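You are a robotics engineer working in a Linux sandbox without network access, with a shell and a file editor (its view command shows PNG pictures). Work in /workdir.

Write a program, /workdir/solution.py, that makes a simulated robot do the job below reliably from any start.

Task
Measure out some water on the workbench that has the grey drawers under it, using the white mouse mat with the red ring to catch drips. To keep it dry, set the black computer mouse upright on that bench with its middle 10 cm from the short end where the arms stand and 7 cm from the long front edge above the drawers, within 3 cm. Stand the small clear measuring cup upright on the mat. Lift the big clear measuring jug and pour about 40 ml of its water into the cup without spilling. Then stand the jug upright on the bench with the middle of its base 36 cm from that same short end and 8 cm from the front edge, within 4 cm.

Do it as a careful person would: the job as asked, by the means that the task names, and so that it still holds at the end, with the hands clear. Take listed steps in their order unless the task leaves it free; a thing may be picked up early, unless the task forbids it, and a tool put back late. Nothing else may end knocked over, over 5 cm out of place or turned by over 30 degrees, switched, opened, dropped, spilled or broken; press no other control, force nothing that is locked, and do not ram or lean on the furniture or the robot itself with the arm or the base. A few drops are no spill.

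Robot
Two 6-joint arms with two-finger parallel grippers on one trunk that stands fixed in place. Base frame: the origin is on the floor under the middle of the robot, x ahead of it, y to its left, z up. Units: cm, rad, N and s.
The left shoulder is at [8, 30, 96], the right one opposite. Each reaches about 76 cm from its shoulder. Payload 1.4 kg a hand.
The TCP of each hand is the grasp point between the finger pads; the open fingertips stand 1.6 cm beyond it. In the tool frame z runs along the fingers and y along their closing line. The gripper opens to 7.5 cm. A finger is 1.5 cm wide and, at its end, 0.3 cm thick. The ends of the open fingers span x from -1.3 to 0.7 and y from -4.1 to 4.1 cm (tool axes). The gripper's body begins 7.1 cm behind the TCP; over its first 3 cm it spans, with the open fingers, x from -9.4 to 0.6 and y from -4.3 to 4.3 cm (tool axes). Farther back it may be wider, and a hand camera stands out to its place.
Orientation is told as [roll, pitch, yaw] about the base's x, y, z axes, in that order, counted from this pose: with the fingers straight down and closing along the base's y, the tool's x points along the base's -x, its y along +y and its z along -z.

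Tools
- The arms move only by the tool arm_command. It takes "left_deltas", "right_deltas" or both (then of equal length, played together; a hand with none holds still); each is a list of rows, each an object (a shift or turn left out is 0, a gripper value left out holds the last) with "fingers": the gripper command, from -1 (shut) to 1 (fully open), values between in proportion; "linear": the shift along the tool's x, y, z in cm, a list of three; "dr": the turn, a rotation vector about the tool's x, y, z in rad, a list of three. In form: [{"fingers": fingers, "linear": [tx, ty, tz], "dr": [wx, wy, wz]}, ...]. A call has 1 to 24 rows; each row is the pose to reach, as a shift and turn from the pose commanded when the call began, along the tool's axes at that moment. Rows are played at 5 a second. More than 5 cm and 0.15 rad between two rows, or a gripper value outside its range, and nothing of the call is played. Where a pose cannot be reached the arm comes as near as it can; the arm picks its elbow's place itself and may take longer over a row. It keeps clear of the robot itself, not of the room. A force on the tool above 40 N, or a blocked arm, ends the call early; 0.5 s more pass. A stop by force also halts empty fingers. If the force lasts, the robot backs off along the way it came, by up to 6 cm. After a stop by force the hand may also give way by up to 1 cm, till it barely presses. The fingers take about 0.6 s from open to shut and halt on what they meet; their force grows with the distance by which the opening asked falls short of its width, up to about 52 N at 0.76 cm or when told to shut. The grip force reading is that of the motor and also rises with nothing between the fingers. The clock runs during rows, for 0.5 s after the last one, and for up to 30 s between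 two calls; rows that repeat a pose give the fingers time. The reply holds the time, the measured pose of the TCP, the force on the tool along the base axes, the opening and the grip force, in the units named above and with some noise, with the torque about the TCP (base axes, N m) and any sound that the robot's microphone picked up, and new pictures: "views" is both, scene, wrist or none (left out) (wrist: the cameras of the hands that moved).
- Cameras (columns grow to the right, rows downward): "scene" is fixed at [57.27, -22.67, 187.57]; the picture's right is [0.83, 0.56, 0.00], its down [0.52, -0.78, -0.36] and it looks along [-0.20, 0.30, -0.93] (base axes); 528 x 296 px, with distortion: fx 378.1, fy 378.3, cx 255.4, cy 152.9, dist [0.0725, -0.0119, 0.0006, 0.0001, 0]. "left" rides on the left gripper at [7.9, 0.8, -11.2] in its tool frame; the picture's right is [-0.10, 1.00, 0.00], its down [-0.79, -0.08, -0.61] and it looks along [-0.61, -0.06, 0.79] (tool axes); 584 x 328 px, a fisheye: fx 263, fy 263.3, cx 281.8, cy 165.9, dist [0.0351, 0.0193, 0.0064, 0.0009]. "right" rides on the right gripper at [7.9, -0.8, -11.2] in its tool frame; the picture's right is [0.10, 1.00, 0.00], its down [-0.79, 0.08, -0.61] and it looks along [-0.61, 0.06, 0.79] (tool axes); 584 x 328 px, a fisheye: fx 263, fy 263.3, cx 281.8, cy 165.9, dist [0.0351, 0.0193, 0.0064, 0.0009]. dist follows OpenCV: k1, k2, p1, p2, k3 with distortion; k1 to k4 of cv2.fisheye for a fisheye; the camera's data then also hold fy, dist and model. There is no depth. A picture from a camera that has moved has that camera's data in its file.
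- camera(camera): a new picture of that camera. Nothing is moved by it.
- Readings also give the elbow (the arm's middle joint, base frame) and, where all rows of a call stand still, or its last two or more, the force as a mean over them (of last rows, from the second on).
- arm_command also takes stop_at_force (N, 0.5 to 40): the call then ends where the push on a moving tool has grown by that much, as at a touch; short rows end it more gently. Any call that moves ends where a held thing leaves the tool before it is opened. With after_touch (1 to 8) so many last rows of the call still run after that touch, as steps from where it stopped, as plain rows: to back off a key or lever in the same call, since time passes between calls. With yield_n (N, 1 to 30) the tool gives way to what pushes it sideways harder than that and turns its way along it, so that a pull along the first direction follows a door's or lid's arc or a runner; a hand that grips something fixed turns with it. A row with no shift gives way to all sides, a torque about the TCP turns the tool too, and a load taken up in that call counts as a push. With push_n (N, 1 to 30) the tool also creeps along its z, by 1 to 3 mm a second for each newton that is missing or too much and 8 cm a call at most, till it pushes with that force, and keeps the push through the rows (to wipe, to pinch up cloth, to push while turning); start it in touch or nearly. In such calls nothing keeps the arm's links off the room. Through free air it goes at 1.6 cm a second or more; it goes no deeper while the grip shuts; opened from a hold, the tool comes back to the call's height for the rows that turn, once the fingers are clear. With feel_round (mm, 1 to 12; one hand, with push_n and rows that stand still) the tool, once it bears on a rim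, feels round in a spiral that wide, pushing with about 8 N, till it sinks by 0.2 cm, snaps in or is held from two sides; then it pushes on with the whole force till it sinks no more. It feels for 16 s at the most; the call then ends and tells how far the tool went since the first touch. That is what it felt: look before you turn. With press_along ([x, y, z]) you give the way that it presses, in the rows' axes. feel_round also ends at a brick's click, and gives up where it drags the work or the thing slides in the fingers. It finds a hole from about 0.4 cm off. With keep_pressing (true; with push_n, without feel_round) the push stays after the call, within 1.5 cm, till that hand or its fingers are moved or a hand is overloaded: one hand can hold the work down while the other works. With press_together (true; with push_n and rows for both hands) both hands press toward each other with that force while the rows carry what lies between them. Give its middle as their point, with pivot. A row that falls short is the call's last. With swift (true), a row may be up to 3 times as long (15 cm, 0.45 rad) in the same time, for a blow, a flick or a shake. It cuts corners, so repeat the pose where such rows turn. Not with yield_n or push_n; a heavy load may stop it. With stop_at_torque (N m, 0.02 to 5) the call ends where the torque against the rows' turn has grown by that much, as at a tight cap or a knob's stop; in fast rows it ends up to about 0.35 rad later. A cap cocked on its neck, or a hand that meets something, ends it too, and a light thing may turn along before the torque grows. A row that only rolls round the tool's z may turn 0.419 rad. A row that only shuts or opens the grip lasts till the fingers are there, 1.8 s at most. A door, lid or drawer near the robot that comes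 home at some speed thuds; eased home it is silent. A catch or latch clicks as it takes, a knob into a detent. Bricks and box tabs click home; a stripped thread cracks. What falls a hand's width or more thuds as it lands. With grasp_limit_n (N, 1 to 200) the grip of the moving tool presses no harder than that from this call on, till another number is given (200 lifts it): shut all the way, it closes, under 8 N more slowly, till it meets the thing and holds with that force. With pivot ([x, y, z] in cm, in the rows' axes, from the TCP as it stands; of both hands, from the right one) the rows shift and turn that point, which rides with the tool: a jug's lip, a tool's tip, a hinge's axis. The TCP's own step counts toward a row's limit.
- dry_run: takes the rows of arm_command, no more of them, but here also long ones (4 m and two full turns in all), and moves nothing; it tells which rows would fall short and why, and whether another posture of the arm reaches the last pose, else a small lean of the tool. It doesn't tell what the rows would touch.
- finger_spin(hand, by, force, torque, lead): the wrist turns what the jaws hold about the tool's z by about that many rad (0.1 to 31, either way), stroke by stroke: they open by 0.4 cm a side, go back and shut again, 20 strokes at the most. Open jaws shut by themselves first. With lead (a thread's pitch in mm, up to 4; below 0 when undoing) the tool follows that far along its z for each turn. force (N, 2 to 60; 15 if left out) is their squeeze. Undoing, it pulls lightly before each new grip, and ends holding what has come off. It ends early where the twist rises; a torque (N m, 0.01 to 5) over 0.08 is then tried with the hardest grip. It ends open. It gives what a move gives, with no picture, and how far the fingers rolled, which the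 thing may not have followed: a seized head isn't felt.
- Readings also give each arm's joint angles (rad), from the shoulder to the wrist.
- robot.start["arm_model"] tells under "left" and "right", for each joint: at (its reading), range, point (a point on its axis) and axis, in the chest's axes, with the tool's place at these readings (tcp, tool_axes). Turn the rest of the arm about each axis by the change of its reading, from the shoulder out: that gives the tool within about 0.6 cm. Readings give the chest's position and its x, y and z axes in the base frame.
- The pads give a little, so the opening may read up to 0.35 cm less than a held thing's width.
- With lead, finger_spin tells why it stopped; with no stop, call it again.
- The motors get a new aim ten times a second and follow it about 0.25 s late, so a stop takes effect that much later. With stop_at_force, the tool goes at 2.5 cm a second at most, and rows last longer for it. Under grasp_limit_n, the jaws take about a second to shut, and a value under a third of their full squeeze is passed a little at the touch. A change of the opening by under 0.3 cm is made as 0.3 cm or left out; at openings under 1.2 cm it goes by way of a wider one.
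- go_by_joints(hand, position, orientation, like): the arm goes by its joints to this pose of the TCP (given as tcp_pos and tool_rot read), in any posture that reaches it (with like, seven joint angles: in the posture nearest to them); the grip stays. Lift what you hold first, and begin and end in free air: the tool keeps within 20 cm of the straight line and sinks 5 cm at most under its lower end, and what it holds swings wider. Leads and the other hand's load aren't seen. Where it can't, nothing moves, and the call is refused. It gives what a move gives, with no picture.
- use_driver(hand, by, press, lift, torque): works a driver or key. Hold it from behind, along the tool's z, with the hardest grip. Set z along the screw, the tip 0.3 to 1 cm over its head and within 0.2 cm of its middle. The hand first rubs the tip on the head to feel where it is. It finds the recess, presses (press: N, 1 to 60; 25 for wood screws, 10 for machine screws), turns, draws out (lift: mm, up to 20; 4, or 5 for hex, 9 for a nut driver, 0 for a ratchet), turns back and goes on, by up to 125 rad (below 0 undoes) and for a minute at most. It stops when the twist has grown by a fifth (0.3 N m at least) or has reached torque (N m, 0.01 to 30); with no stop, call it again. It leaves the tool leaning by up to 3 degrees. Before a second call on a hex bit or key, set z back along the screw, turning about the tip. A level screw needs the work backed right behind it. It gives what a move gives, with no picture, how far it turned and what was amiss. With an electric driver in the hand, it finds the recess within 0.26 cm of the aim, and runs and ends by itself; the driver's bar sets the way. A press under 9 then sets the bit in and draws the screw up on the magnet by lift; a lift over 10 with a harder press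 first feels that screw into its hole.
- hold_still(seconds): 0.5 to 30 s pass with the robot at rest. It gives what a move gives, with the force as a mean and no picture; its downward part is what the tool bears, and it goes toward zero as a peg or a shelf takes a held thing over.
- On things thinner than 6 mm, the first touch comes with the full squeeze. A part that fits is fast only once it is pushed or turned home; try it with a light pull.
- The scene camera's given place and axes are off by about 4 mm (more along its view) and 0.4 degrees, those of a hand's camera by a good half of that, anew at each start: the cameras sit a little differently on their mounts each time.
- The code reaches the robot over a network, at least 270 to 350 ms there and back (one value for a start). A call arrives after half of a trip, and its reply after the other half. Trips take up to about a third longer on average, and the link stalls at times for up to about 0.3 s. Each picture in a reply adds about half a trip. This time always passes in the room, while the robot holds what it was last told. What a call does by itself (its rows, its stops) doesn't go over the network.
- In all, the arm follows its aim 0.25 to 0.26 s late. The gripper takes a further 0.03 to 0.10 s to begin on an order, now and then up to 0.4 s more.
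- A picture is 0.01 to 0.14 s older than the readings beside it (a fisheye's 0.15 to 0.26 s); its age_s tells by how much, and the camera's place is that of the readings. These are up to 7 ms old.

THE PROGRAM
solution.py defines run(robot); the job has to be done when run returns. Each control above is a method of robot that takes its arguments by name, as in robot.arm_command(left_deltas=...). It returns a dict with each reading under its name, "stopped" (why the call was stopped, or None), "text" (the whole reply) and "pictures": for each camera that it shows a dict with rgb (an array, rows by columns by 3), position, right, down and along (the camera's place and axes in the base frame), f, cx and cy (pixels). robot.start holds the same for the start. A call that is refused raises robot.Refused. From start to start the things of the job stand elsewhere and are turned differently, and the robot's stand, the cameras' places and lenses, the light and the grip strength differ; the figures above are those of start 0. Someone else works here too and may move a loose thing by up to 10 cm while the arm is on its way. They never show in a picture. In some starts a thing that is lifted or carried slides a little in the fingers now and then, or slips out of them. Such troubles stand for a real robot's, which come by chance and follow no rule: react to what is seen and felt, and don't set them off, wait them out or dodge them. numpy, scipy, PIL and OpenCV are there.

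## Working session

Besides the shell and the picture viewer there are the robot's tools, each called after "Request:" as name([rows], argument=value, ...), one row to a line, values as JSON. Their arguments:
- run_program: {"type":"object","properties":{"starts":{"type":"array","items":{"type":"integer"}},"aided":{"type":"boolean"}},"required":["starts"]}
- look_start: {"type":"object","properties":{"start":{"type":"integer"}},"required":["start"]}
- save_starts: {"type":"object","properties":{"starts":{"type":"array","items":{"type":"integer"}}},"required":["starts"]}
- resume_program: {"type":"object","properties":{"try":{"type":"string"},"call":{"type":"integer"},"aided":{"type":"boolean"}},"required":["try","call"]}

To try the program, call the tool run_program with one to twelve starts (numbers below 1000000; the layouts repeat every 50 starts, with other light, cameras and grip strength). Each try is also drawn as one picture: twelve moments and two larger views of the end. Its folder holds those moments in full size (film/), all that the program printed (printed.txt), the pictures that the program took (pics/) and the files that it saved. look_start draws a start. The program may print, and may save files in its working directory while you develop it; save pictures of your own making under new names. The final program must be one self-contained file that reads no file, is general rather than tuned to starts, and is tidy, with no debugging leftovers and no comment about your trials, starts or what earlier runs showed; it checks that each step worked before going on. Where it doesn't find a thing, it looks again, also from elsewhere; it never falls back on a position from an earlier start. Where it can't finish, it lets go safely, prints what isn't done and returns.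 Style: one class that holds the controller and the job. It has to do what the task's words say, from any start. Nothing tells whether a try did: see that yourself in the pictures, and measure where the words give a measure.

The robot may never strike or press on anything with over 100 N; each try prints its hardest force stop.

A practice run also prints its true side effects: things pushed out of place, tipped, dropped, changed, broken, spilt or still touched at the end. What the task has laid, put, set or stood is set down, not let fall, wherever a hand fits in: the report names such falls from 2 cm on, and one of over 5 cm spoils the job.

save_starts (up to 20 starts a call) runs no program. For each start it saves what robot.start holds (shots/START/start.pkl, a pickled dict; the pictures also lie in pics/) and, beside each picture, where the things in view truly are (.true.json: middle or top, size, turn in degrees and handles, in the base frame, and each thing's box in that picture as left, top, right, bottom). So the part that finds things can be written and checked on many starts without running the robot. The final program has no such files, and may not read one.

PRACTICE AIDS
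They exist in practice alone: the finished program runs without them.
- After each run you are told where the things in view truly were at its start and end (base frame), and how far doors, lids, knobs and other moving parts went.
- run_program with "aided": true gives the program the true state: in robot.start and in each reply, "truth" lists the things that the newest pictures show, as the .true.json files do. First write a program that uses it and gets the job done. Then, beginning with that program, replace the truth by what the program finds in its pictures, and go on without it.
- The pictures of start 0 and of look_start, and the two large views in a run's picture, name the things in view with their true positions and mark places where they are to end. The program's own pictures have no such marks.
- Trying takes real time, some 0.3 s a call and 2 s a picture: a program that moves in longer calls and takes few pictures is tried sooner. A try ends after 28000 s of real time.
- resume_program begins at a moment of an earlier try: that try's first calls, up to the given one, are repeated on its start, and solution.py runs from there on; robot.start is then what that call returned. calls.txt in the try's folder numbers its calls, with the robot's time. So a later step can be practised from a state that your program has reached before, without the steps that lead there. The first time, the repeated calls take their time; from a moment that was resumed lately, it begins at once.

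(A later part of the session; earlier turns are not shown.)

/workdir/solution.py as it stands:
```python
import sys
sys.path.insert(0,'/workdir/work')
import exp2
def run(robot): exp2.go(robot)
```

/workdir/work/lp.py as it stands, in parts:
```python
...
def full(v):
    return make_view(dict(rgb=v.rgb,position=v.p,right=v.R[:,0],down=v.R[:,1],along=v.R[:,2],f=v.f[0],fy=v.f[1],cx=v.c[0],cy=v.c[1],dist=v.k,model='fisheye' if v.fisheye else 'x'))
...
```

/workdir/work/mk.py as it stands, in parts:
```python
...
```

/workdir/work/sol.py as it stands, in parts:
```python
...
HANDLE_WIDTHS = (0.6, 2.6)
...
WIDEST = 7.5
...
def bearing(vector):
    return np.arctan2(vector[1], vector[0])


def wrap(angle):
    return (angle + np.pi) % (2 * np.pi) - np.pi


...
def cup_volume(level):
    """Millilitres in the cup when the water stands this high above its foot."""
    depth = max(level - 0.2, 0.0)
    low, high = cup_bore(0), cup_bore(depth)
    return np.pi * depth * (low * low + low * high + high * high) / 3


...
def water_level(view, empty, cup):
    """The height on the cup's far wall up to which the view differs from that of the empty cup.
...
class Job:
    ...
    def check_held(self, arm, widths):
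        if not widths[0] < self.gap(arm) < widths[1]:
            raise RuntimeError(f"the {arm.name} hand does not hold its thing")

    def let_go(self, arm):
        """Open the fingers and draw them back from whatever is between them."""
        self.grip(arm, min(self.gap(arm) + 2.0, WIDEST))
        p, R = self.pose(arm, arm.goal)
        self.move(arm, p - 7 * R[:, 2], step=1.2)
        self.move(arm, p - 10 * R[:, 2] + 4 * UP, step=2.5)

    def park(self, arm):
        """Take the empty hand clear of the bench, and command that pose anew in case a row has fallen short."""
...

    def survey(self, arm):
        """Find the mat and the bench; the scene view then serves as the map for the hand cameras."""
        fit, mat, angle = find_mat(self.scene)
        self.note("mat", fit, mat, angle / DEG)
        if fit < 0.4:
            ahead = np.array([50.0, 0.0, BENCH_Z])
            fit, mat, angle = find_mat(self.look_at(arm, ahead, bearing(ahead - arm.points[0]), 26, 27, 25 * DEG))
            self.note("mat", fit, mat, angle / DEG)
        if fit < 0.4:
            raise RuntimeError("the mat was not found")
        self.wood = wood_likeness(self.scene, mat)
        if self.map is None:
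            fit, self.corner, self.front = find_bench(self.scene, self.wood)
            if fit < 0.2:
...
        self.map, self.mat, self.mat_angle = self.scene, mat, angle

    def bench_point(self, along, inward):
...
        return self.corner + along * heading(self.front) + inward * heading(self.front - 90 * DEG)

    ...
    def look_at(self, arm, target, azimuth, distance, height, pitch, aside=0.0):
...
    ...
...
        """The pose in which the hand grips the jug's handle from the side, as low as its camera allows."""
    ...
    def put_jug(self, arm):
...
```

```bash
                raise RuntimeError("the bench's edges were not found")
        self.map, self.mat, self.mat_angle = self.scene, mat, angle

    def bench_point(self, along, inward):
        """The point on the bench this far from the short end and from the front edge."""
        return self.corner + along * heading(self.front) + inward * heading(self.front - 90 * DEG)

    def on_bench(self, points, margin=2.0):
        offset = (points - self.corner) @ rot(self.front * UP)
        return (offset[..., 0] > margin) & (-offset[..., 1] > margin) & (-offset[..., 1] < 45)

    def on_mat(self, points, margin=0.0):
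        return (abs(((points - self.mat) @ rot(self.mat_angle * UP))[..., :2]) < MAT_HALF - margin).all(-1)

    def footing(self, point):
        """The point on the mat or the bench under this one."""
        return np.r_[point[:2], MAT_Z if self.on_mat(point) else BENCH_Z]

    def surface(self, eye, rays):
        """Where these rays meet the mat or the bench, and which of them do."""
        drop = rays / np.minimum(rays[..., 2:], -1e-3)
        high, low = eye + drop * (MAT_Z - eye[2]), eye + drop * (BENCH_Z - eye[2])
        points = np.where(self.on_mat(high)[..., None], high, low)
        near = (rays[..., 2] < -0.12) & (np.linalg.norm(points - eye, axis=-1) < 70)
        return points, near & self.on_bench(points, 0.7)

    def look_scene(self):
        self.scene = make_view(self.robot.camera(camera="scene")["pictures"]["scene"])
        return self.scene

    def look(self, arm):
        """A view from a hand at rest, placed by the bench's pattern; each such view also calibrates the arm."""
        for _ in range(4):
            before = self.joints(arm)
            self.hold(arm, 2, views="wrist")
            view, q = make_view(self.reply["pictures"][arm.name]), self.joints(arm)
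            if abs(q - before).max() < 0.2 * DEG:
                break
        if self.gap(arm) < 0.2:
            view.p, view.R = arm.mount
            arm.tip = max(arm.tip, find_fingertip(view), key=lambda found: found[0])
        view.p, view.R = self.camera_pose(arm, q, arm.errors)
        guess = view.p, view.R  # DEV
        information = None if self.map is None else register(view, self.map, self.surface)
        self.note("look", arm.name, getattr(view, "agree", None), view.p - guess[0], rotvec(view.R @ guess[1].T) / DEG, view)
        if information is not None:
            spread = 2.5 * np.linalg.inv(information) + np.diag(np.repeat([0.05, 0.001], 3) ** 2)
            arm.sightings.append((q, view.p, view.R, np.linalg.inv(np.linalg.cholesky(spread))))
            self.calibrate(arm)
        return view

    def calibrate(self, arm):
        """Fit the arm's errors to all placed views of its hand, and to where these show the fingertips."""
        def misfit(scaled):
            parts, errors = [scaled], scaled * ERROR_SPREAD
            if arm.tip[1] is not None:
                tip = unit((FINGERTIP - arm.mount[0] - errors[9:12]) @ rot(errors[12:]) @ arm.mount[1])
                parts.append((tip - arm.tip[1]) / 0.004)
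            for q, p, R, weight in arm.sightings:
                eye, axes = self.camera_pose(arm, q, errors)
                parts.append(weight @ np.r_[p - eye, rotvec(R @ axes.T)])
            return np.concatenate(parts)

        best = least_squares(misfit, arm.errors / ERROR_SPREAD, loss="soft_l1", f_scale=3, max_nfev=12)
        arm.errors = best.x * ERROR_SPREAD
        self.note("errors", arm.name, arm.errors)

    def look_at(self, arm, target, azimuth, distance, height, pitch, aside=0.0):
        """Look at a target with the camera this far before it and this high, the shut fingers turned aside.

        Where the arm needs it, the fingers lean more or turn toward the arm's line."""
        eye = np.r_[(target - distance * heading(azimuth))[:2], BENCH_Z + height]
        inward = np.sign(wrap(bearing(target - arm.points[0]) - azimuth - aside))
        for lean, turn in sorted(np.ndindex(6, 4), key=sum):
            R = tool_axes(azimuth + aside + 7 * DEG * inward * turn, pitch + 5 * DEG * lean)
            p = eye - R @ arm.mount[0]
            if self.slack(arm, [(p, R)]) > 0.05:
                arm.opening = 0.0
                self.travel(arm, p, R)
                return self.look(arm)
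        raise RuntimeError("no pose was found to look from")

    # ---- The mouse and the cup ----

    def crowding(self, place, azimuth):
        """The share of the open fingers' way to this place that other things take up."""
        way = np.array([[x, side * y, 0] for x in np.arange(-4, 3.1, 0.5) for y in (3.5, 4.2, 4.9, 5.6)
                        for side in (-1, 1)]) @ rot(azimuth * UP).T + place
        other = sample(self.map, self.wood, way) < 0.5
        return (other & self.on_bench(way, 1) & ~self.on_mat(way, -1)).mean()

    def plan_way(self, arm, place, azimuths, goal, height, least):
        """The fingers' azimuths at a thing's place and at its goal, and the steepest pitch that reaches both."""
        outward = bearing(goal - arm.points[0])
        for azimuth in azimuths:
            end = np.clip(azimuth, outward - 22 * DEG, outward + 22 * DEG)
            for pitch in np.arange(least, 58 * DEG, 3 * DEG):
                poses = [approach(point, angle, pitch, height + above, back)
                         for point, angle in ((place, azimuth), (goal, end))
                         for above, back in ((5.5, 7), (2, 0), (0, 0))]
                if self.slack(arm, poses) > 0.06:
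                    return azimuth, end, pitch
        raise RuntimeError("no way was found to take the thing")

    def take(self, arm, place, azimuth, pitch, height, force, widths):
        """From just before a thing, put the fingers round it and lift it a little; tell how high up it is held."""
        for above, back, step, within, rounds in ((3.5, 4.5, 2.0, 0.3, 3), (1.2, 2, 1.2, 0.2, 3), (0, 0, 1.0, 0.25, 2)):
            self.move(arm, *approach(place, azimuth, pitch, height + above, back), step=step)
            self.settle(arm, within, rounds)
        self.grip(arm, 0, force)
        self.note("taken", self.gap(arm), self.pose(arm)[0] - place)
        self.check_held(arm, widths)
        held = self.pose(arm)[0][2] - place[2]
        self.move(arm, *approach(place, azimuth, pitch, height + 1.4), step=0.8)
        self.settle(arm, 0.4)
        self.check_held(arm, widths)
        return held

    def put(self, arm, goal, azimuth, pitch, held, widths):
        """Carry the held thing to its goal, lower it till it stands and let go."""
        self.move(arm, *approach(goal, azimuth, pitch, held + 1.4), step=1.6, turn=0.06)
        self.check_held(arm, widths)
        self.settle(arm, 0.3)
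        self.lower(arm, *approach(goal, azimuth, pitch, held))
        self.note("put", self.gap(arm), self.pose(arm)[0] - goal, held)
        self.check_held(arm, widths)
        self.let_go(arm)

    def spot_mouse(self, views, centre, half):
        """How well the mouse fits within `half` of `centre`, its place and its long axis."""
        _, place, angle = search(views, MOUSE, "black", centre, half, 0.8, np.arange(-90, 90, 20) * DEG, self.on_bench)
        found = search(views, MOUSE, "black", self.footing(place), 1.2, 0.15, angle + np.arange(-15, 16, 3) * DEG)  # DEV
        self.note("mouse", found[0], found[1], found[2] / DEG)
        return search(views, MOUSE, "black", self.footing(place), 1.2, 0.15, angle + np.arange(-15, 16, 3) * DEG)

    def shift_mouse(self, arm, within=1.3):
        """Tell whether the mouse stands at its goal; if not, move it there."""
        self.survey(arm)
        goal, height = self.bench_point(*MOUSE_GOAL), 2.3
        fit, self.mouse, _ = self.spot_mouse([self.scene], self.bench_point(28, 20), 28)
        if fit > 0.2 and np.linalg.norm((self.mouse - goal)[:2]) < within:
            return True
        target = self.mouse if fit > 0.15 else (self.mat + goal) / 2
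        outward = bearing(target - arm.points[0])
        view = self.look_at(arm, target, outward + 15 * DEG * (self.attempt % 2), 27, 20, 25 * DEG, 20 * DEG)
        fit, place, angle = self.spot_mouse([self.scene, view], target, 3 if fit > 0.2 else 20)
        if fit < 0.2:
            raise RuntimeError("the mouse was not found")
        lengthwise = outward + wrap(2 * (angle - outward)) / 2
        azimuth, end, pitch = self.plan_way(arm, place, [lengthwise], goal, height, 30 * DEG)
        arm.opening = WIDEST
        self.travel(arm, *approach(place, azimuth, pitch, height + 5.5, 7))
        fit, near, _ = search([self.look(arm)], MOUSE, "black", place, 1.5, 0.1, [azimuth])
        self.note("mouse near", fit, near - place)
        if fit < 0.25 or abs(near - place).max() > 1.4:
            raise RuntimeError("the mouse is not where it was")
        place = near - 0.7 * heading(azimuth) * ((near - place) @ heading(azimuth))
        held = self.take(arm, place, azimuth, pitch, height, 20, MOUSE_WIDTHS)
        self.put(arm, goal, end, pitch, held, MOUSE_WIDTHS)
        return False

    def spot_cup(self, arm):
        """The cup's place, from two views of the hand and the scene view."""
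        def free(points):
            return self.on_bench(points, 1.0) & (np.linalg.norm(points - self.mouse, axis=1) > 5)

        aims = ((12, -8), (23, 12)) if self.attempt % 2 else ((17, 8), (27, -12))
        views = [self.look_at(arm, self.bench_point(9, inward), self.front + turn * DEG, 24, 20, 35 * DEG)
                 for inward, turn in aims] + [self.scene]
        _, place, _ = search(views, CUP, "wall", self.bench_point(18, 22), 22, 0.5, allowed=free, spare=1)
        fit, place, _ = search(views, CUP, "wall", self.footing(place), 0.9, 0.15, spare=1)
        self.note("cup", fit, place, None, views)
        if fit < 0.2:
            raise RuntimeError("the cup was not found")
        return place

    def shift_cup(self, arm):
        """Stand the cup in the middle of the mat, and tell whether it is seen there."""
        self.survey(arm)
        place, height = self.spot_cup(arm), 3.1
        if np.linalg.norm(place - self.mat) < 2.5:
            return self.watch_cup(arm, place)
        outward = bearing(place - arm.points[0])
        ways = sorted((self.crowding(place, outward + turn) + 0.02 * abs(turn), outward + turn)
                      for turn in np.arange(-75, 76, 15) * DEG)
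        azimuths = [azimuth for cost, azimuth in ways if cost < 0.3]
        azimuth, end, pitch = self.plan_way(arm, place, azimuths, self.mat, height, 35 * DEG)
        self.note("cup way", azimuth / DEG, outward / DEG, pitch / DEG, self.crowding(place, azimuth))
        arm.opening = WIDEST
        self.travel(arm, *approach(place, azimuth, pitch, height + 5, 7.5))
        fit, near, _ = search([self.look(arm)], CUP, "wall", place, 1.5, 0.1)
        self.note("cup near", fit, near - place)
        if fit < 0.22 or abs(near - place).max() > 1.4:
            raise RuntimeError("the cup is not where it was")
        held = self.take(arm, near, azimuth, pitch, height, 10, CUP_WIDTHS)
        self.put(arm, self.mat, end, pitch, held, CUP_WIDTHS)
        return self.watch_cup(arm, self.mat)

    def watch_cup(self, arm, place):
        """Set the hand's camera before the cup, and tell whether that stands well within the mat's ring."""
        self.watch = self.look_at(arm, place, self.front + 10 * DEG, 20, 10.5, 45 * DEG, -27 * DEG)
        self.watch_read = make_view(self.reply["pictures"][arm.name])
        fit, self.cup, _ = search([self.watch], CUP, "wall", place, 2, 0.1)
        ring, middle = find_ring(self.watch)
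        self.note("watch", fit, self.cup, self.cup - place, ring, middle - self.mat, self.watch)
        return fit > 0.27 and ring > 0.3 and np.linalg.norm(self.cup - middle) < 3.5

    def glance(self):
        """A new view from the resting hand that watches the cup."""
        view = make_view(self.robot.camera(camera=self.right.name)["pictures"][self.right.name])
        turn = self.watch.R @ self.watch_read.R.T
        view.p, view.R = self.watch.p + turn @ (view.p - self.watch_read.p), turn @ view.R
        return view

    def cup_stands(self, view):
        fit, place, _ = search([view], CUP, "wall", self.cup, 2, 0.1)
        self.note("cup stands", fit, place - self.cup)
        return fit > 0.2 and np.linalg.norm(place - self.cup) < 1.0

    # ---- The jug ----

    def spot_jug(self, arm):
        """The jug's foot, the direction of its spout and the height of its water, from four views of the hand."""
        def free(points):
            return self.on_bench(points, 4) & (np.linalg.norm(points - self.cup, axis=1) > 8)

        across = self.front - 90 * DEG + 7 * DEG * (self.attempt % 2)
        target = self.bench_point(40, 16) if self.attempt % 2 else self.bench_point(44, 9)
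        views = [self.scene, self.look_at(arm, target, across + 55 * DEG, 32, 27, 25 * DEG, -20 * DEG)]
        fit, foot, _ = search(views, water_disc(5), "water", self.bench_point(44, 14), 26, 0.6, allowed=free)
        self.note("jug wide", fit, foot, *views)
        if fit < 0.3:
            raise RuntimeError("the jug was not found")
        aims = (42, 30, 20, 40, -25), (22, 28, 17, 45, 28), (0, 27, 14, 52, 33)
        views = [self.look_at(arm, foot, across + turn * DEG, distance, height, pitch * DEG, aside * DEG)
                 for turn, distance, height, pitch, aside in aims]
        _, foot, _ = search(views, JUG, "water", foot, 4, 0.5)
        levels = np.arange(2, 11, 0.1)
        for _ in range(2):
            level = levels[np.argmax([search(views, water_disc(z), "water", foot, 0, 0.1)[0] for z in levels])]
            fit, foot, _ = search(views, water_disc(level), "water", foot, 0.6, 0.1)
        angles = np.arange(-180, 180, 0.5) * DEG
        scores = np.mean([handle_scores(view, foot, angles) for view in views], 0)
        self.note("jug", fit, foot, level, scores.max(), angles[scores.argmax()] / DEG, views)
        if fit < 0.6 or scores.max() < 0.12:
            raise RuntimeError("the jug is not where it was")
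        return foot, wrap(angles[scores.argmax()] + np.pi), level

    def plan_grip(self, arm, foot, spout, side):
        """The pose in which the hand grips the jug's handle from the side, as low as its camera allows."""
        ways = [(pitch, skew) for pitch in range(74, 93, 2) for skew in (3, 0)]
        for pitch, skew in sorted(ways, key=lambda way: way[0] - 2 * way[1]):
            azimuth = spout - side * (90 - skew) * DEG
            R = tool_axes(azimuth, pitch * DEG)
            bar = foot - (HANDLE_REACH + 0.15) * heading(spout) + 0.2 * heading(azimuth)
            height = 0.9 - CAMERA_CORNER @ R[2]
            if not self.on_bench(bar - 8.5 * heading(azimuth), 0):
                height = min(height, 7.5)
            p = bar + height * UP
            if self.slack(arm, [(p - 7 * heading(azimuth), R), (p, R), (p + 3 * UP, R)]) > 0.04:
                self.note("grip plan", pitch, skew, height)
                return p, R
        raise RuntimeError("the jug's handle is out of reach")

    def take_jug(self, arm):
        """Grip the jug's handle and lift it a little."""
        self.bare = self.glance(), self.scene
        foot, spout, self.level = self.spot_jug(arm)
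        stayed, self.jug = self.jug is not None and np.linalg.norm(foot - self.jug) < 0.8, foot
        side = np.sign(wrap(spout - bearing(foot - arm.points[0])))
        p, R = self.plan_grip(arm, foot, spout, side)
        arm.opening = 3.3
        for back, step, within in ((7, 2.0, 0.5), (3.5, 1.0, 0.2), (1.2, 0.8, 0.2), (0, 0.8, 0.25)):
            self.move(arm, p - back * unit(R[:, 2] * [1, 1, 0]), R, step=step)
            self.settle(arm, within)
            if back > 3:
                fit, near, _ = search([self.look_scene()], water_disc(self.level), "water", foot, 3, 0.15)
                self.note("jug near", fit, near - foot)
                if not (np.linalg.norm(near - foot) < 0.8 if fit > 0.35 else stayed):
                    raise RuntimeError("the jug is not where it was")
        self.grip(arm, 0)
        self.check_held(arm, HANDLE_WIDTHS)
        p, R = self.pose(arm)
        gripped = (foot - p) @ R, R.T @ jug_axes(spout, 0)
        arm.load = SimpleNamespace(gripped=gripped, p=gripped[0], R=gripped[1], slip=np.zeros(6), side=side,
                                   volume=JUG_CELL * (JUG_CELLS[:, 2] < self.level).sum())
        self.note("jug taken", self.gap(arm), p, arm.load)
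        self.send(arm, [self.aim(arm, arm.goal, share) for share in np.linspace(0.1, 0.9, 8)])
        self.move(arm, p + 2.5 * UP, R, step=0.5)
        self.settle(arm, 0.5)

    def stand_pose(self, load, height):
        """The TCP's pose with the jug upright over its goal, the handle along the front edge."""
        R = jug_axes(self.front + (0 if load.side > 0 else np.pi), 0)
        return hand_for(load, self.bench_point(*JUG_GOAL) + height * UP, R)

    def pour_pose(self, load, spout, tilt):
        """The TCP's pose with the jug's lip over the cup, as low as the jug's foot allows.

        A slow stream bends back under the lip, so at full tilt the lip lies a little beyond the cup's middle."""
        R = jug_axes(spout, tilt)
        drop = (JUG_LIP - [5, 0, 0]) @ R[2]
        clear = np.interp(tilt / DEG, [25, 42, 50], [4.5, 3.0, 1.0])
        beyond = np.interp(tilt / DEG, [0, 25, 35, 50], [-6, -1.8, -0.6, 0.8])
        lip = self.cup + beyond * heading(spout) + max(drop + clear, 7.3) * UP
        return hand_for(load, lip - R @ JUG_LIP, R)

    def track_jug(self, arm):
        """Correct the held jug's pose by sight, as it may have slid; tell whether it was seen and the cup stands."""
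        self.check_held(arm, HANDLE_WIDTHS)
        views, load = (self.glance(), self.look_scene()), arm.load
        pairs = list(zip(views, self.bare))
        p, axes = self.pose(arm)
        gripped = p, p + axes @ load.gripped[0], axes @ load.gripped[1]
        found = []
        for lean in (0, -26, -17, -8, 8, 17, 26):
            _, slip = fit_jug(pairs, *gripped, load.volume, np.array([0, 0, -0.08 * abs(lean), lean * DEG, 0, 0]))
            found.append(fit_jug(pairs, *gripped, load.volume, slip))
        score, slip = max(found, key=lambda item: item[0])
        self.note("track", self.tilt / DEG, np.array([f[0] for f in found]).round(), slip[:3], slip[3:] / DEG, SimpleNamespace(gripped=gripped, volume=load.volume, slip=slip), views, self.bare)
        if score < 18:
            return False
        foot, R = slid(*gripped, slip)
        load.p, load.R, load.slip = (foot - p) @ axes, axes.T @ R, slip
        return self.cup_stands(views[0])

    def check_jug(self, arm):
        """Make sure that it is safe to pour on; a jug that has slid far is better set down and gripped anew."""
        if not self.track_jug(arm):
            raise RuntimeError("the jug or the cup is not where it should be")
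        sink, lean = abs(arm.load.slip[2:4])
        if (sink > 2.0 or lean > 9 * DEG) and self.regrips < 2:
            self.regrips += 1
            raise RuntimeError("the jug has slid in the fingers")

    def tilt_jug(self, arm, end, step, still=0):
        tilts, self.tilt = np.linspace(self.tilt, end, int(abs(end - self.tilt) / step) + 2)[1:], end
        self.follow(arm, [self.pour_pose(arm.load, self.spout, tilt) for tilt in tilts], still)

    def gauge(self):
        """Read how much water the cup holds."""
        self.poured = cup_volume(water_level(self.glance(), self.empty, self.cup))
        self.note("gauge", 0, self.poured, self.tilt / DEG)

    def trickle(self, arm, limit):
        """Tip the jug on, little by little, till the cup will hold enough once the stream has ended."""
        history = [(self.reply["time"], self.poured)]
        while self.tilt < limit and len(history) < 60:
            then, earlier = history[max(len(history) - 3, 0)]
            rate = max(self.poured - earlier, 0) / max(self.reply["time"] - then, 1)
            if self.poured + STREAM_LAG * rate > WANTED_ML - 2.5:
                break
            slow = rate < np.clip((WANTED_ML - self.poured) / 6, 1.3, 4)
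            self.tilt_jug(arm, self.tilt + slow * (0.35 if self.poured < 3 else 0.22) * DEG, DEG)
            self.gauge()
            history.append((self.reply["time"], self.poured))

    def pour(self, arm):
        """Bring the jug's lip over the cup, tip it to the brim, and trickle till the calm water is high enough."""
        load, before = arm.load, self.poured
        self.move(arm, *self.stand_pose(load, 4.5), step=1.2, turn=0.04)
        self.settle(arm, 0.5)
        self.check_jug(arm)
        spouts = self.front + (np.arange(-35, 1, 5) if load.side > 0 else np.arange(-115, -175, -5)) * DEG
        self.spout = max(spouts, key=lambda spout: min(0.15, self.slack(
            arm, [self.pour_pose(load, spout, tilt * DEG) for tilt in (0, 25, 45, 65)])))
        brim = brim_tilt(load.volume)
        limit = brim + 9 * DEG
        self.note("brim", brim / DEG, self.spout / DEG)
        self.move(arm, *self.pour_pose(load, self.spout, 0), step=1.5, turn=0.05)
        for short, step in ((22, 2), (11, 1.5), (5, 1)):
            self.tilt_jug(arm, brim - short * DEG, step * DEG)
            self.settle(arm, 0.35)
            self.check_jug(arm)
        self.tilt_jug(arm, brim - 1.5 * DEG, 0.5 * DEG)
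        self.settle(arm, 0.25)
        if self.poured < 5:
            self.empty = self.glance()
        self.note("empty", self.empty, self.cup)
        for _ in range(3):
            self.trickle(arm, limit)
            tilt = self.tilt
            self.tilt_jug(arm, tilt - 5 * DEG, 3 * DEG, still=10)
            self.gauge()
            self.note("calm", self.poured)
            if self.poured > WANTED_ML - 3.5 or tilt >= limit:
                break
            self.tilt_jug(arm, tilt - DEG, 0.6 * DEG)
        load.volume -= self.poured - before

    def put_jug(self, arm):
        """Stand the jug at its goal, if the hand still holds it, and let go."""
        if self.gap(arm) > HANDLE_WIDTHS[0]:
            if self.tilt:
                self.tilt_jug(arm, 0, 2.5 * DEG)
            self.move(arm, *self.stand_pose(arm.load, 4.5), step=1.5, turn=0.05)
            self.settle(arm, 0.5)
            self.track_jug(arm)
            for height in (4.5, 1.8):
                self.move(arm, *self.stand_pose(arm.load, height), step=1.0, turn=0.04)
            self.settle(arm, 0.4)
            self.lower(arm, *self.stand_pose(arm.load, -0.2))
            self.send(arm, [self.aim(arm, arm.goal, share) for share in np.linspace(0.9, 0, 10)])
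            self.note("jug put", self.pose(arm), arm.trim / DEG)
        arm.load, self.tilt = None, 0.0
        self.let_go(arm)

    def measure_out(self, arm):
        """Tell whether the cup stands on the mat with its water; if not, pour it."""
        if not self.cup_stands(self.glance()):
            if not self.persist(self.shift_cup, self.right):
                raise RuntimeError("the cup could not be put back on the mat")
            self.look_scene()
        if self.poured > WANTED_ML - 6:
            return True
        self.take_jug(arm)
        self.pour(arm)
        self.put_jug(arm)
        return False

    def shift_jug(self, arm):
        """Tell whether the jug stands at its goal; if not, move it there."""
        goal = self.bench_point(*JUG_GOAL)
        fit, foot, _ = search([self.scene], water_disc(self.level - 0.4), "water", goal, 2.5, 0.15)
        self.note("jug stands", fit, foot - goal)
        if fit > 0.35 and np.linalg.norm(foot - goal) < 2.2:
            return True
        foot, _, _ = self.spot_jug(arm)
        if np.linalg.norm(foot - goal) < 2.2:
            return True
        self.take_jug(arm)
        self.put_jug(arm)
        return False

    # ---- The job ----

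    def persist(self, step, arm):
        """Run a step, each time after a fresh look at the bench, till it finds its work done; tell whether it did."""
        self.reason = "it did not stay as it was left"
        for attempt in range(ATTEMPTS):
            self.attempt = attempt
            try:
                self.park(arm)
                self.look_scene()
                if step(arm):
                    return True
            except self.troubles as trouble:
                self.note("trouble", str(trouble), type(trouble).__name__)
                self.reason = str(trouble)
                self.back_off(arm)
        return False

    def back_off(self, arm):
        """Set down the jug if the hand has it, let go and draw the hand back."""
        release = self.let_go if arm.load is None else self.put_jug
        with suppress(*self.troubles):
            release(arm)

    def run(self):
        steps = [("setting the mouse aside", self.shift_mouse, self.left),
                 ("standing the cup on the mat", self.shift_cup, self.right),
                 ("pouring the water", self.measure_out, self.left),
                 ("standing the jug at its place", self.shift_jug, self.left),
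                 ("checking the mouse's place", partial(self.shift_mouse, within=2.0), self.left)]
        with suppress(*self.troubles):
            self.park(self.right)
        while steps and self.persist(*steps[0][1:]):
            steps.pop(0)
        for arm in (self.left, self.right):
            with suppress(*self.troubles):
                self.park(arm)
        if steps:
            print(f"Not done: {', '.join(name for name, _, _ in steps)} ({self.reason}).")
        else:
            print(f"Done: about {self.poured:.0f} ml are in the cup.")


def run(robot):
    Job(robot).run()
EOF
cat > mk.py <<'EOF'
# strips the dev lines from sol.py -> final.py
L=[l for l in open('/workdir/work/sol.py') if not l.strip().startswith('self.note(') and not l.rstrip().endswith('# DEV')]
open('/workdir/work/final.py','w').write(''.join(L))
print(len(L),'lines; long:',[i+1 for i,l in enumerate(L) if len(l.rstrip('\n'))>120])
EOF
python mk.py; python -c "import final"; python -m pyflakes final.py 2>&1 | head; grep -n "note\|DEV" final.py; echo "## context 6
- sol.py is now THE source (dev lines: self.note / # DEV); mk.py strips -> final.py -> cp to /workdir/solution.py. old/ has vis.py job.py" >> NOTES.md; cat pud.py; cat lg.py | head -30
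```

```text
1199 lines; long: []
python3.13: No module named pyflakes
from lg import *; from sol import *; from lp import full; from mont import *; import os
ims=[];lab=[]
for d in sorted(sum((glob.glob('/workdir/runs/'+x) for x in sys.argv[1:]),[])):
    r=os.path.basename(d); N=L(r)['notes']
    try: a=full([n for n in N if n[1]=='after'][-1][2]); b=full([n for n in N if n[1]=='track'][0][-1][0]); cup=[n for n in N if n[1]=='watch'][-1][3]
    except IndexError: continue
    g=np.arange(-9,9,0.08); az=bearing(cup-a.p)
    A,B=(top_view(v,cv2.GaussianBlur(v.log,(0,0),0.7),cup,az,g[::-1],g) for v in(a,b)); D=np.nan_to_num(A-B); D-=np.median(D,(0,1))
    ims.append(np.clip(128+400*D,0,255).astype(np.uint8)); lab.append(r[9:])
save('a.png',mont(ims,6,1,lab))
import pickle,glob,sys,numpy as np
np.set_printoptions(precision=2,suppress=True,linewidth=250)
def rd(x): return sorted(glob.glob('/workdir/runs/'+x))[-1]
def L(x): return pickle.load(open(rd(x)+'/log.pkl','rb'))
def T(rep,n):
    for t in rep.get('truth',[]):
        if t['name']==n: return t
def calls(x,a=0,b=999):
    for k,(n,kw,r) in enumerate(L(x)['calls']):
        if not a<=k<=b: continue
        if n!='arm_command': print(k+1,n,kw); continue
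        h='left' if 'left_deltas' in kw else 'right'; rows=kw[h+'_deltas']
        print(k+1,h[0],len(rows),f"t{r['time']:.0f}",np.array(r[h+'_tcp_pos']),'gap',r[h+'_finger_gap'],r[h+'_grasp_force'],'F',r[h+'_force'],r['stopped'] or '',list(r.get('pictures',{})))
if __name__=='__main__':
    calls(sys.argv[1],*map(int,sys.argv[2:]))
```

```bash
cd /workdir/work; python - <<'EOF'
s=open('sol.py').read()
def rep(a,b):
    global s
    assert s.count(a)==1,(s.count(a),a); s=s.replace(a,b)
rep('''    def survey(self, arm):
        """Find the mat and the bench; the scene view then serves as the map for the hand cameras."""
''','''    def survey(self, arm=None):
        """Find the mat, if need be with this arm's camera, and the bench; the scene view then serves as the map."""
''')
rep('''        if fit < 0.4:
            ahead =''','''        if fit < 0.4 and arm is not None:
            ahead =''')
rep('''        release = self.let_go if arm.load is None else self.put_jug
        with suppress(*self.troubles):
            release(arm)
''','''        for _ in range(3):
            with suppress(*self.troubles):
                if arm.load is None:
                    self.let_go(arm)
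                else:
                    self.put_jug(arm)
                return
''')
rep('''        with suppress(*self.troubles):
            self.park(self.right)
        while''','''        with suppress(*self.troubles):
            self.survey()
        with suppress(*self.troubles):
            self.park(self.right)
        while''')
rep('''        self.check_held(arm, HANDLE_WIDTHS)
        views, load =''','''        self.check_held(arm, (HANDLE_WIDTHS[0], WIDEST))
        views, load =''')
open('sol.py','w').write(s)
EOF
python mk.py
cat > cmp.py <<'EOF'
import sys,wrap,numpy as np,os; from lg import *
r=os.path.basename(rd(sys.argv[1])); old=L(r); 
class P(wrap.Proxy):
    def __getattr__(s,name):
        f=super().__getattr__(name)
        def g(**kw):
            k=len(s.calls)
            if k<len(old['calls']):
                o=old['calls'][k]
                if o[0]!=name: print('name differs at',k,o[0],name); raise StopIteration
                if name=='arm_command':
                    h=[x for x in kw if 'deltas' in x][0]; A,B=kw[h],o[1].get(h,[])
                    d=9 if len(A)!=len(B) else max(abs(np.r_[a['linear'],a['dr'],a['fingers']]-np.r_[b['linear'],b['dr'],b['fingers']]).max() for a,b in zip(A,B))
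                    if d>0.02 or set(kw)!=set(o[1]): print(k,'diff %.3f'%d,len(A),len(B),set(kw)^set(o[1]))
            return f(**kw)
        return g
wrap.Proxy=P
j,n,l=wrap.go(None,r,len(old['calls']),save=False); print(len(old['calls'])); print('\n'.join(x for x in l if 'gauge' in x)[-400:]); print([round(x[3],2) for x in old['notes'] if x[1]=='gauge'][-12:])
EOF
ls ../runs | tail -12; time python cmp.py '022_start101' | tail -40
```

```text
1205 lines; long: []
022_start101
022_start102
022_start106
022_start107
022_start109
022_start111
022_start113
022_start137
022_start142
022_start148
023_start17
024_start17
name differs at 130 camera arm_command
209

[np.float64(1.45), 0.0, np.float64(19.65), np.float64(26.84), np.float64(30.1), np.float64(30.93), np.float64(30.93), np.float64(32.58), np.float64(35.91), np.float64(36.75), np.float64(40.14), np.float64(39.29)]
real	0m14.323s
user	0m15.193s
sys	0m0.766s
```

```bash
cd /workdir/work; cat > g2.py <<'EOF'
from lg import *; from sol import *; from lp import full
for r in ('022_start101','022_start148'):
    N=L(r)['notes']; e=[n for n in N if n[1]=='empty'][-1]; E=full(e[2])
    out=[]
    for n in [n for n in N if n[1]=='gauge']:
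        v=full(n[-1]); v.c=v.c-n[5]
        out.append((round(float(n[3]),1),round(float(cup_volume(water_level(v,E,e[3]))),1)))
    print(out[-10:])
EOF
python g2.py
cat > fe.py <<'EOF'
from lg import *; import sol,wrap; from sol import *
r='022_start101'; old=L(r); j,_,_=wrap.go(None,r,110,save=False)
class J(Job):
    def note(s,*a): pass
    def travel(s,*a): pass
    def look(s,arm): return None
j.__class__=J; arm=j.left; arm.errors=np.zeros(15); arm.load=None
for dy in (0,-7.1):
  j.corner=np.array([20.5,0.7+dy,92]); j.front=45*DEG
  for base in (45,-135):
    print('dy',dy,'spout',base)
    for inward in (5,9,14,19,23):
        row=''
        for along in (34,39,44,49,54,58):
            c=''
            for ds in (-12,0,12):
                foot=j.bench_point(along,inward); spout=(base+ds)*DEG; side=np.sign(sol.wrap(spout-bearing(foot-arm.points[0]))); k='.'
                try: j.plan_grip(arm,foot,spout,side)
                except RuntimeError: k='G'
                c+=k
            try:
                for turn,distance,height,pitch,aside in ((42,30,20,40,-25),(22,28,17,45,28),(0,27,14,52,33)): j.look_at(arm,foot,j.front-90*DEG+turn*DEG,distance,height,pitch*DEG,aside*DEG)
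                c+=' '
            except RuntimeError: c+='L'
            row+=c+'%+d '%side
        print(inward,row)
EOF
python fe.py; python - <<'EOF'
import json,glob,numpy as np
o=[]
for s in range(50):
    f=glob.glob(f'/workdir/shots/{s}/pics/*scene*.true.json')
    if not f: continue
    T=json.load(open(f[0])); T=T if isinstance(T,list) else T.get('things',T)
    for t in T:
        if 'jug' in t['name']: 
            p=np.array(t.get('middle',t.get('top')))[:2]-[20.5,0.7-7.1*(s in(4,22,39))]; o.append([(p[0]+p[1])*.707,(p[0]-p[1])*.707])
o=np.array(o); print(len(o),o.min(0),o.max(0))
EOF
```

```text
[(19.6, 19.6), (26.8, 26.8), (30.1, 30.1), (30.9, 30.9), (30.9, 30.9), (32.6, 32.6), (35.9, 35.9), (36.8, 36.8), (40.1, 40.1), (39.3, 39.3)]
[(4.4, 4.4), (14.2, 14.2), (19.6, 19.6), (23.6, 23.6), (26.8, 26.8), (30.1, 30.1), (31.8, 31.8), (35.1, 35.1), (42.7, 42.7), (47.0, 47.0)]Traceback (most recent call last):
  File "/workdir/work/fe.py", line 2, in <module>
    r='022_start101'; old=L(r); j,_,_=wrap.go(None,r,110,save=False)
                                      ^^^^^^^
AttributeError: 'function' object has no attribute 'go'
Traceback (most recent call last):
  File "<stdin>", line 9, in <module>
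IndexError: too many indices for array: array is 0-dimensional, but 1 were indexed
```

```bash
cd /workdir/work; sed -i 's/import sol,wrap; from sol import \*/import sol; from sol import *; import wrap/' fe.py; python fe.py; ls ../shots/3 ../shots/3/pics; head -c 600 ../shots/3/pics/*scene*.true.json
```

```text
dy 0 spout 45
5 ... +1 ... +1 ... +1 ... +1 ... +1 ... +1 
9 ... +1 ... +1 ... +1 ... +1 ... +1 ... +1 
14 ... +1 ... +1 ... +1 ... +1 ... +1 ... +1 
19 ... +1 ... +1 ... +1 ... +1 ... +1 ... +1 
23 ... +1 ... +1 ... +1 ... +1 ... +1 ... +1 
dy 0 spout -135
5 ... -1 ... -1 ... -1 ... -1 G.. -1 GG. -1 
9 ... -1 ... -1 ... -1 ... -1 G.. -1 GG. -1 
14 ... -1 ... -1 ... -1 G.. -1 GG. -1 GGG -1 
19 ... -1 ... -1 ... -1 G.. -1 GG. -1 GGG -1 
23 ... -1 ... -1 G.. -1 GG. -1 GGG -1 GGG -1 
dy -7.1 spout 45
5 ... +1 ... +1 ... +1 ... +1 ... +1 ... +1 
9 ... +1 ... +1 ... +1 ... +1 ... +1 ... +1 
14 ... +1 ... +1 ... +1 ... +1 ... +1 ... +1 
19 ... +1 ... +1 ... +1 ... +1 ... +1 ... +1 
23 ... +1 ... +1 ... +1 ... +1 ... +1 ... +1 
dy -7.1 spout -135
5 ... -1 ... -1 ... -1 ... -1 ... -1 G.. -1 
9 ... -1 ... -1 ... -1 ... -1 G.. -1 GG. -1 
14 ... -1 ... -1 ... -1 ... -1 G.. -1 GG. -1 
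19 ... -1 ... -1 ... -1 G.. -1 GG. -1 GGG -1 
23 ... -1 ... -1 G.. -1 GG. -1 GGG -1 GGG -1 
../shots/3:
pics
start.pkl

../shots/3/pics:
000_left.json
000_left.png
000_left.true.json
000_right.json
000_right.png
000_right.true.json
000_scene.json
000_scene.png
000_scene.true.json
{"time_s": 0.0, "things": [{"name": "computer mouse", "centre": [49.6, 4.9, 94.2], "size": [5.8, 10.5, 3.8], "yaw": -117.0, "tilt": 0, "foot_top_z": [92.3, 96.0], "box": [246, 92, 271, 128]}, {"name": "workbench right end", "top": [36.1, 4.9, 92.0], "size": [24.0, 10.0], "yaw": -135.0}, {"name": "measuring cup", "centre": [42.8, -17.0, 94.5], "size": [6.2, 6.0, 5.0], "yaw": -178.0, "tilt": 0, "foot_top_z": [92.0, 97.0], "box": [330, 102, 354, 126]}, {"name": "mouse pad", "centre": [54.2, 1.8, 92.1], "size": [23.7, 18.7, 0.3], "yaw": -115.0, "tilt": 0, "foot_top_z": [92.0, 92.3], "box": [220, 5
```

```bash
cd /workdir/work; python - <<'EOF'
import json,glob,numpy as np
np.set_printoptions(precision=1,suppress=True,linewidth=200)
o=[];names=set()
for s in range(50):
    T=json.load(open(f'/workdir/shots/{s}/pics/000_scene.true.json'))['things']
    for t in T:
        names.add(t['name'])
        if 'cup' in t['name'] and t['size'][2]>10 or 'jug' in t['name']:
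            p=np.array(t['centre'])[:2]-[20.5,0.7-7.1*(s in(4,22,39))]; o.append([s,(p[0]+p[1])*.707,(p[0]-p[1])*.707,t['yaw']])
print(names); o=np.array(o); print(len(o),o.min(0),o.max(0)); print(o[o[:,3]<-60].T); 
EOF
grep -h trouble ../runs/0{18,19,20,21,22}*/notes.txt | cut -d' ' -f3- | sort | uniq -c; grep -il "moved\|someone" ../runs/*/* 2>/dev/null | head; ls ../runs/022_start101
```

```text
{'mouse pad', 'vice handle', 'measuring jug', 'workbench', 'degreaser can', 'measuring cup', 'computer mouse', 'rear brake lever', 'workshop sign', 'workbench right end', 'top chest drawer', 'second chest drawer', 'gear shifter'}
50 [   0.    39.5    6.4 -142. ] [49.  53.7  8.9 53. ]
[[   0.     1.     2.     4.     5.     7.     8.     9.    10.    11.    13.    14.    15.    16.    18.    19.    20.    21.    23.    24.    25.    26.    28.    29.    31.    32.    33.    34.
    35.    36.    38.    39.    40.    41.    43.    44.    45.    47.    49. ]
 [  42.5   42.5   42.5   42.6   45.4   42.5   42.5   42.5   42.5   44.3   48.6   42.5   42.5   42.5   42.5   48.    42.5   45.2   42.5   42.5   42.5   42.5   42.5   45.2   44.5   42.5   42.5   42.5
    45.2   42.5   39.5   42.6   42.5   42.5   42.5   49.7   42.5   41.1   42.5]
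 [   8.     8.     8.     7.9    7.6    8.     8.     8.     8.     7.6    8.9    8.     8.     8.     8.     7.4    8.     7.9    8.     8.     8.     8.     8.     7.4    8.3    8.     8.     8.
     7.1    8.     6.4    7.9    8.     8.     8.     7.     8.     8.1    8. ]
 [-135.  -135.  -135.  -135.  -129.  -135.  -135.  -135.  -135.  -132.  -134.  -135.  -135.  -135.  -135.  -141.  -135.  -132.  -135.  -135.  -135.  -135.  -135.  -125.  -135.  -135.  -135.  -135.
  -127.  -135.  -134.  -135.  -135.  -135.  -135.  -132.  -135.  -142.  -135. ]]
      8 trouble the cup is not where it was
      7 trouble the cup was not found
      2 trouble the jug has slid in the fingers
      1 trouble the left arm was stopped: stopped in row 11 (left hand): the held thing left the tool; the commanded pose is now the measured one
      5 trouble the right hand does not hold its thing
../runs/016_start5/log.pkl
../runs/016_start5/notes.txt
../runs/018_start4/log.pkl
../runs/022_start137/log.pkl
../runs/022_start148/log.pkl
calls.txt
film
film.png
log.pkl
notes.txt
pics
printed.txt
solution.py
```

```bash
cd /workdir/work; cat > mv.py <<'EOF'
from lg import *; import os
tot=0
for d in sorted(sum((glob.glob('/workdir/runs/'+x) for x in sys.argv[1:]),[])):
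    r=os.path.basename(d)
    try: G=L(r)
    except Exception: continue
    if not isinstance(G,dict) or 'calls' not in G: continue
    tot+=1; last={}
    for k,(n,kw,rep) in enumerate([(0,0,G['start'])]+G['calls']):
        held=any(0.5<rep.get(h+'_finger_gap',0)<6.8 and rep.get(h+'_grasp_force',0)>4 for h in('left','right'))
        if held: last={}
        for t in rep.get('truth',[]):
            if t['name'] in('computer mouse','measuring cup','measuring jug','mouse pad') and not held:
                p=np.r_[t['centre'][:2],t['yaw']]
                if t['name'] in last and np.linalg.norm((p-last[t['name']])[:2])>1.5: print(r,k,t['name'],last[t['name']],p-last[t['name']])
                last[t['name']]=p
print(tot)
EOF
python mv.py '01[3-9]*' '02[0-2]*'
```

```text
014_start22 27 measuring cup [ 38.  -18.5 -81. ] [ 8.6 -2.6  1. ]
014_start5 25 measuring cup [ 37.8  -9.1 164. ] [-2.6  1.4  2. ]
015_start5 25 measuring cup [ 37.8  -9.1 164. ] [-2.6  1.4  2. ]
016_start5 25 measuring cup [ 37.8  -9.1 164. ] [-2.6  1.4  2. ]
016_start5 107 measuring jug [  58.    27.8 -123. ] [ 1.5 -0.8 11. ]
018_start17 180 measuring cup [ 54.    1.1 -17. ] [-3.6  4.8 72. ]
018_start22 33 measuring cup [ 38.  -18.5 -81. ] [ 7.  -3.5  3. ]
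020_start27 39 measuring cup [ 46.2 -17.5 172. ] [3.  0.7 2. ]
022_start111 40 measuring cup [ 40.7 -14.2   8. ] [ 6.4 -0.6  0. ]
39
```

```bash
cd /workdir; cp work/final.py solution.py
```

```text
(no output)
```

Request:
run_program(starts=[214,216,218], aided=false)

```text
start 214: the program ran to its end; ended at 256 s after 176 calls; force stops 0; side effects: none; picture: runs/025_start214/film.png
truly, at the start (base frame, cm): computer mouse middle [49.6, 4.9, 94.2], turned -117.0 degrees; workbench right end top [36.1, 4.9, 92.0], turned -135.0 degrees; measuring cup middle [39.9, -10.5, 94.5], turned 93.0 degrees; mouse pad middle [54.2, 1.8, 92.1], turned -115.0 degrees; measuring jug middle [56.2, 25.1, 99.2], turned -135.0 degrees; workbench middle [113.1, 50.6, 46.0], turned -135.0 degrees; workshop sign middle [63.8, -15.3, 104.4], turned -132.0 degrees; vice handle middle [-4.0, -50.6, 96.1], turned to 3960.0 degrees (shut 0.0, open 6300.0)
truly, at the end (base frame, cm): computer mouse middle [33.6, 1.6, 93.9], turned -117.0 degrees; workbench right end top [36.1, 4.9, 92.0], turned -135.0 degrees; measuring cup middle [53.8, 1.4, 94.8], turned 94.0 degrees; mouse pad middle [54.3, 1.8, 92.1], turned -115.0 degrees; measuring jug middle [52.1, 18.7, 99.5], turned -135.0 degrees; workbench middle [113.1, 50.6, 46.0], turned -135.0 degrees; workshop sign middle [63.8, -15.3, 104.4], turned -132.0 degrees; gear shifter middle [37.9, 70.4, 116.2], turned to 0.0 degrees (shut 0.0, open 60.0); rear brake lever middle [39.5, 71.0, 112.8], turned to -0.0 degrees (shut 0.0, open 13.0)
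truly, parts that move: vice handle turns from 0 (shut) to 6300 (open) degrees: 3960 at the start, 3960 to 3960 on the way, 3960 at the end; gear shifter turns from 0 (shut) to 60 (open) degrees: 0 at the start, 0 to 0 on the way, 0 at the end; rear brake lever turns from 0 (shut) to 13 (open) degrees: -0 at the start, -0 to -0 on the way, -0 at the end; top chest drawer slides from 0 (shut) to 380 (open) mm: 0 at the start, 0 to 0 on the way, 0 at the end; second chest drawer slides from 0 (shut) to 380 (open) mm: 0 at the start, 0 to 0 on the way, 0 at the end
Done: about 38 ml are in the cup.

start 216: the program ran to its end; ended at 237 s after 164 calls; force stops 0; side effects: none; picture: runs/025_start216/film.png
truly, at the start (base frame, cm): computer mouse middle [49.6, 4.9, 94.2], turned -117.0 degrees; workbench right end top [36.1, 4.9, 92.0], turned -135.0 degrees; measuring cup middle [45.1, -16.1, 94.5], turned -116.0 degrees; mouse pad middle [54.2, 1.8, 92.1], turned -115.0 degrees; measuring jug middle [56.2, 25.1, 99.2], turned -135.0 degrees; workbench middle [113.1, 50.6, 46.0], turned -135.0 degrees; workshop sign middle [63.8, -15.3, 104.4], turned -132.0 degrees
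truly, at the end (base frame, cm): computer mouse middle [33.4, 1.7, 93.9], turned -116.0 degrees; workbench right end top [36.1, 4.9, 92.0], turned -135.0 degrees; measuring cup middle [54.0, 1.6, 94.8], turned -110.0 degrees; mouse pad middle [54.2, 1.8, 92.1], turned -115.0 degrees; measuring jug middle [51.7, 18.8, 99.5], turned -134.0 degrees; workbench middle [113.1, 50.6, 46.0], turned -135.0 degrees; workshop sign middle [63.8, -15.3, 104.4], turned -132.0 degrees; rear brake lever middle [39.5, 71.0, 112.8], turned to -0.0 degrees (shut 0.0, open 13.0)
truly, parts that move: rear brake lever turns from 0 (shut) to 13 (open) degrees: -0 at the start, -0 to -0 on the way, -0 at the end; top chest drawer slides from 0 (shut) to 380 (open) mm: 0 at the start, 0 to 0 on the way, 0 at the end; second chest drawer slides from 0 (shut) to 380 (open) mm: 0 at the start, 0 to 0 on the way, 0 at the end; gear shifter turns from 0 (shut) to 60 (open) degrees: 0 at the start, 0 to 0 on the way, 0 at the end
Done: about 37 ml are in the cup.

start 218: the program ran to its end; ended at 252 s after 165 calls; force stops 0; side effects: none; picture: runs/025_start218/film.png
truly, at the start (base frame, cm): computer mouse middle [49.6, 4.9, 94.2], turned -117.0 degrees; workbench right end top [36.1, 4.9, 92.0], turned -135.0 degrees; measuring cup middle [42.9, -16.4, 94.5], turned -106.0 degrees; mouse pad middle [54.2, 1.8, 92.1], turned -115.0 degrees; measuring jug middle [56.2, 25.1, 99.2], turned -135.0 degrees; workbench middle [113.1, 50.6, 46.0], turned -135.0 degrees; workshop sign middle [63.8, -15.3, 104.4], turned -132.0 degrees; vice handle middle [-4.0, -50.6, 96.1], turned to 3960.0 degrees (shut 0.0, open 6300.0)
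truly, at the end (base frame, cm): computer mouse middle [33.8, 1.6, 93.9], turned -117.0 degrees; workbench right end top [36.1, 4.9, 92.0], turned -135.0 degrees; measuring cup middle [54.1, 1.5, 94.8], turned -106.0 degrees; mouse pad middle [54.2, 1.8, 92.1], turned -115.0 degrees; measuring jug middle [51.8, 19.1, 99.4], turned -134.0 degrees; workbench middle [113.1, 50.6, 46.0], turned -135.0 degrees; degreaser can middle [60.1, -26.5, 101.4], turned -75.0 degrees; workshop sign middle [63.8, -15.3, 104.4], turned -132.0 degrees; rear brake lever middle [39.5, 71.0, 112.8], turned to -0.0 degrees (shut 0.0, open 13.0)
truly, parts that move: vice handle turns from 0 (shut) to 6300 (open) degrees: 3960 at the start, 3960 to 3960 on the way, 3960 at the end; rear brake lever turns from 0 (shut) to 13 (open) degrees: -0 at the start, -0 to -0 on the way, -0 at the end; top chest drawer slides from 0 (shut) to 380 (open) mm: 0 at the start, 0 to 0 on the way, 0 at the end; second chest drawer slides from 0 (shut) to 380 (open) mm: 0 at the start, 0 to 0 on the way, 0 at the end; gear shifter turns from 0 (shut) to 60 (open) degrees: 0 at the start, 0 to 0 on the way, 0 at the end
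Done: about 37 ml are in the cup.
```

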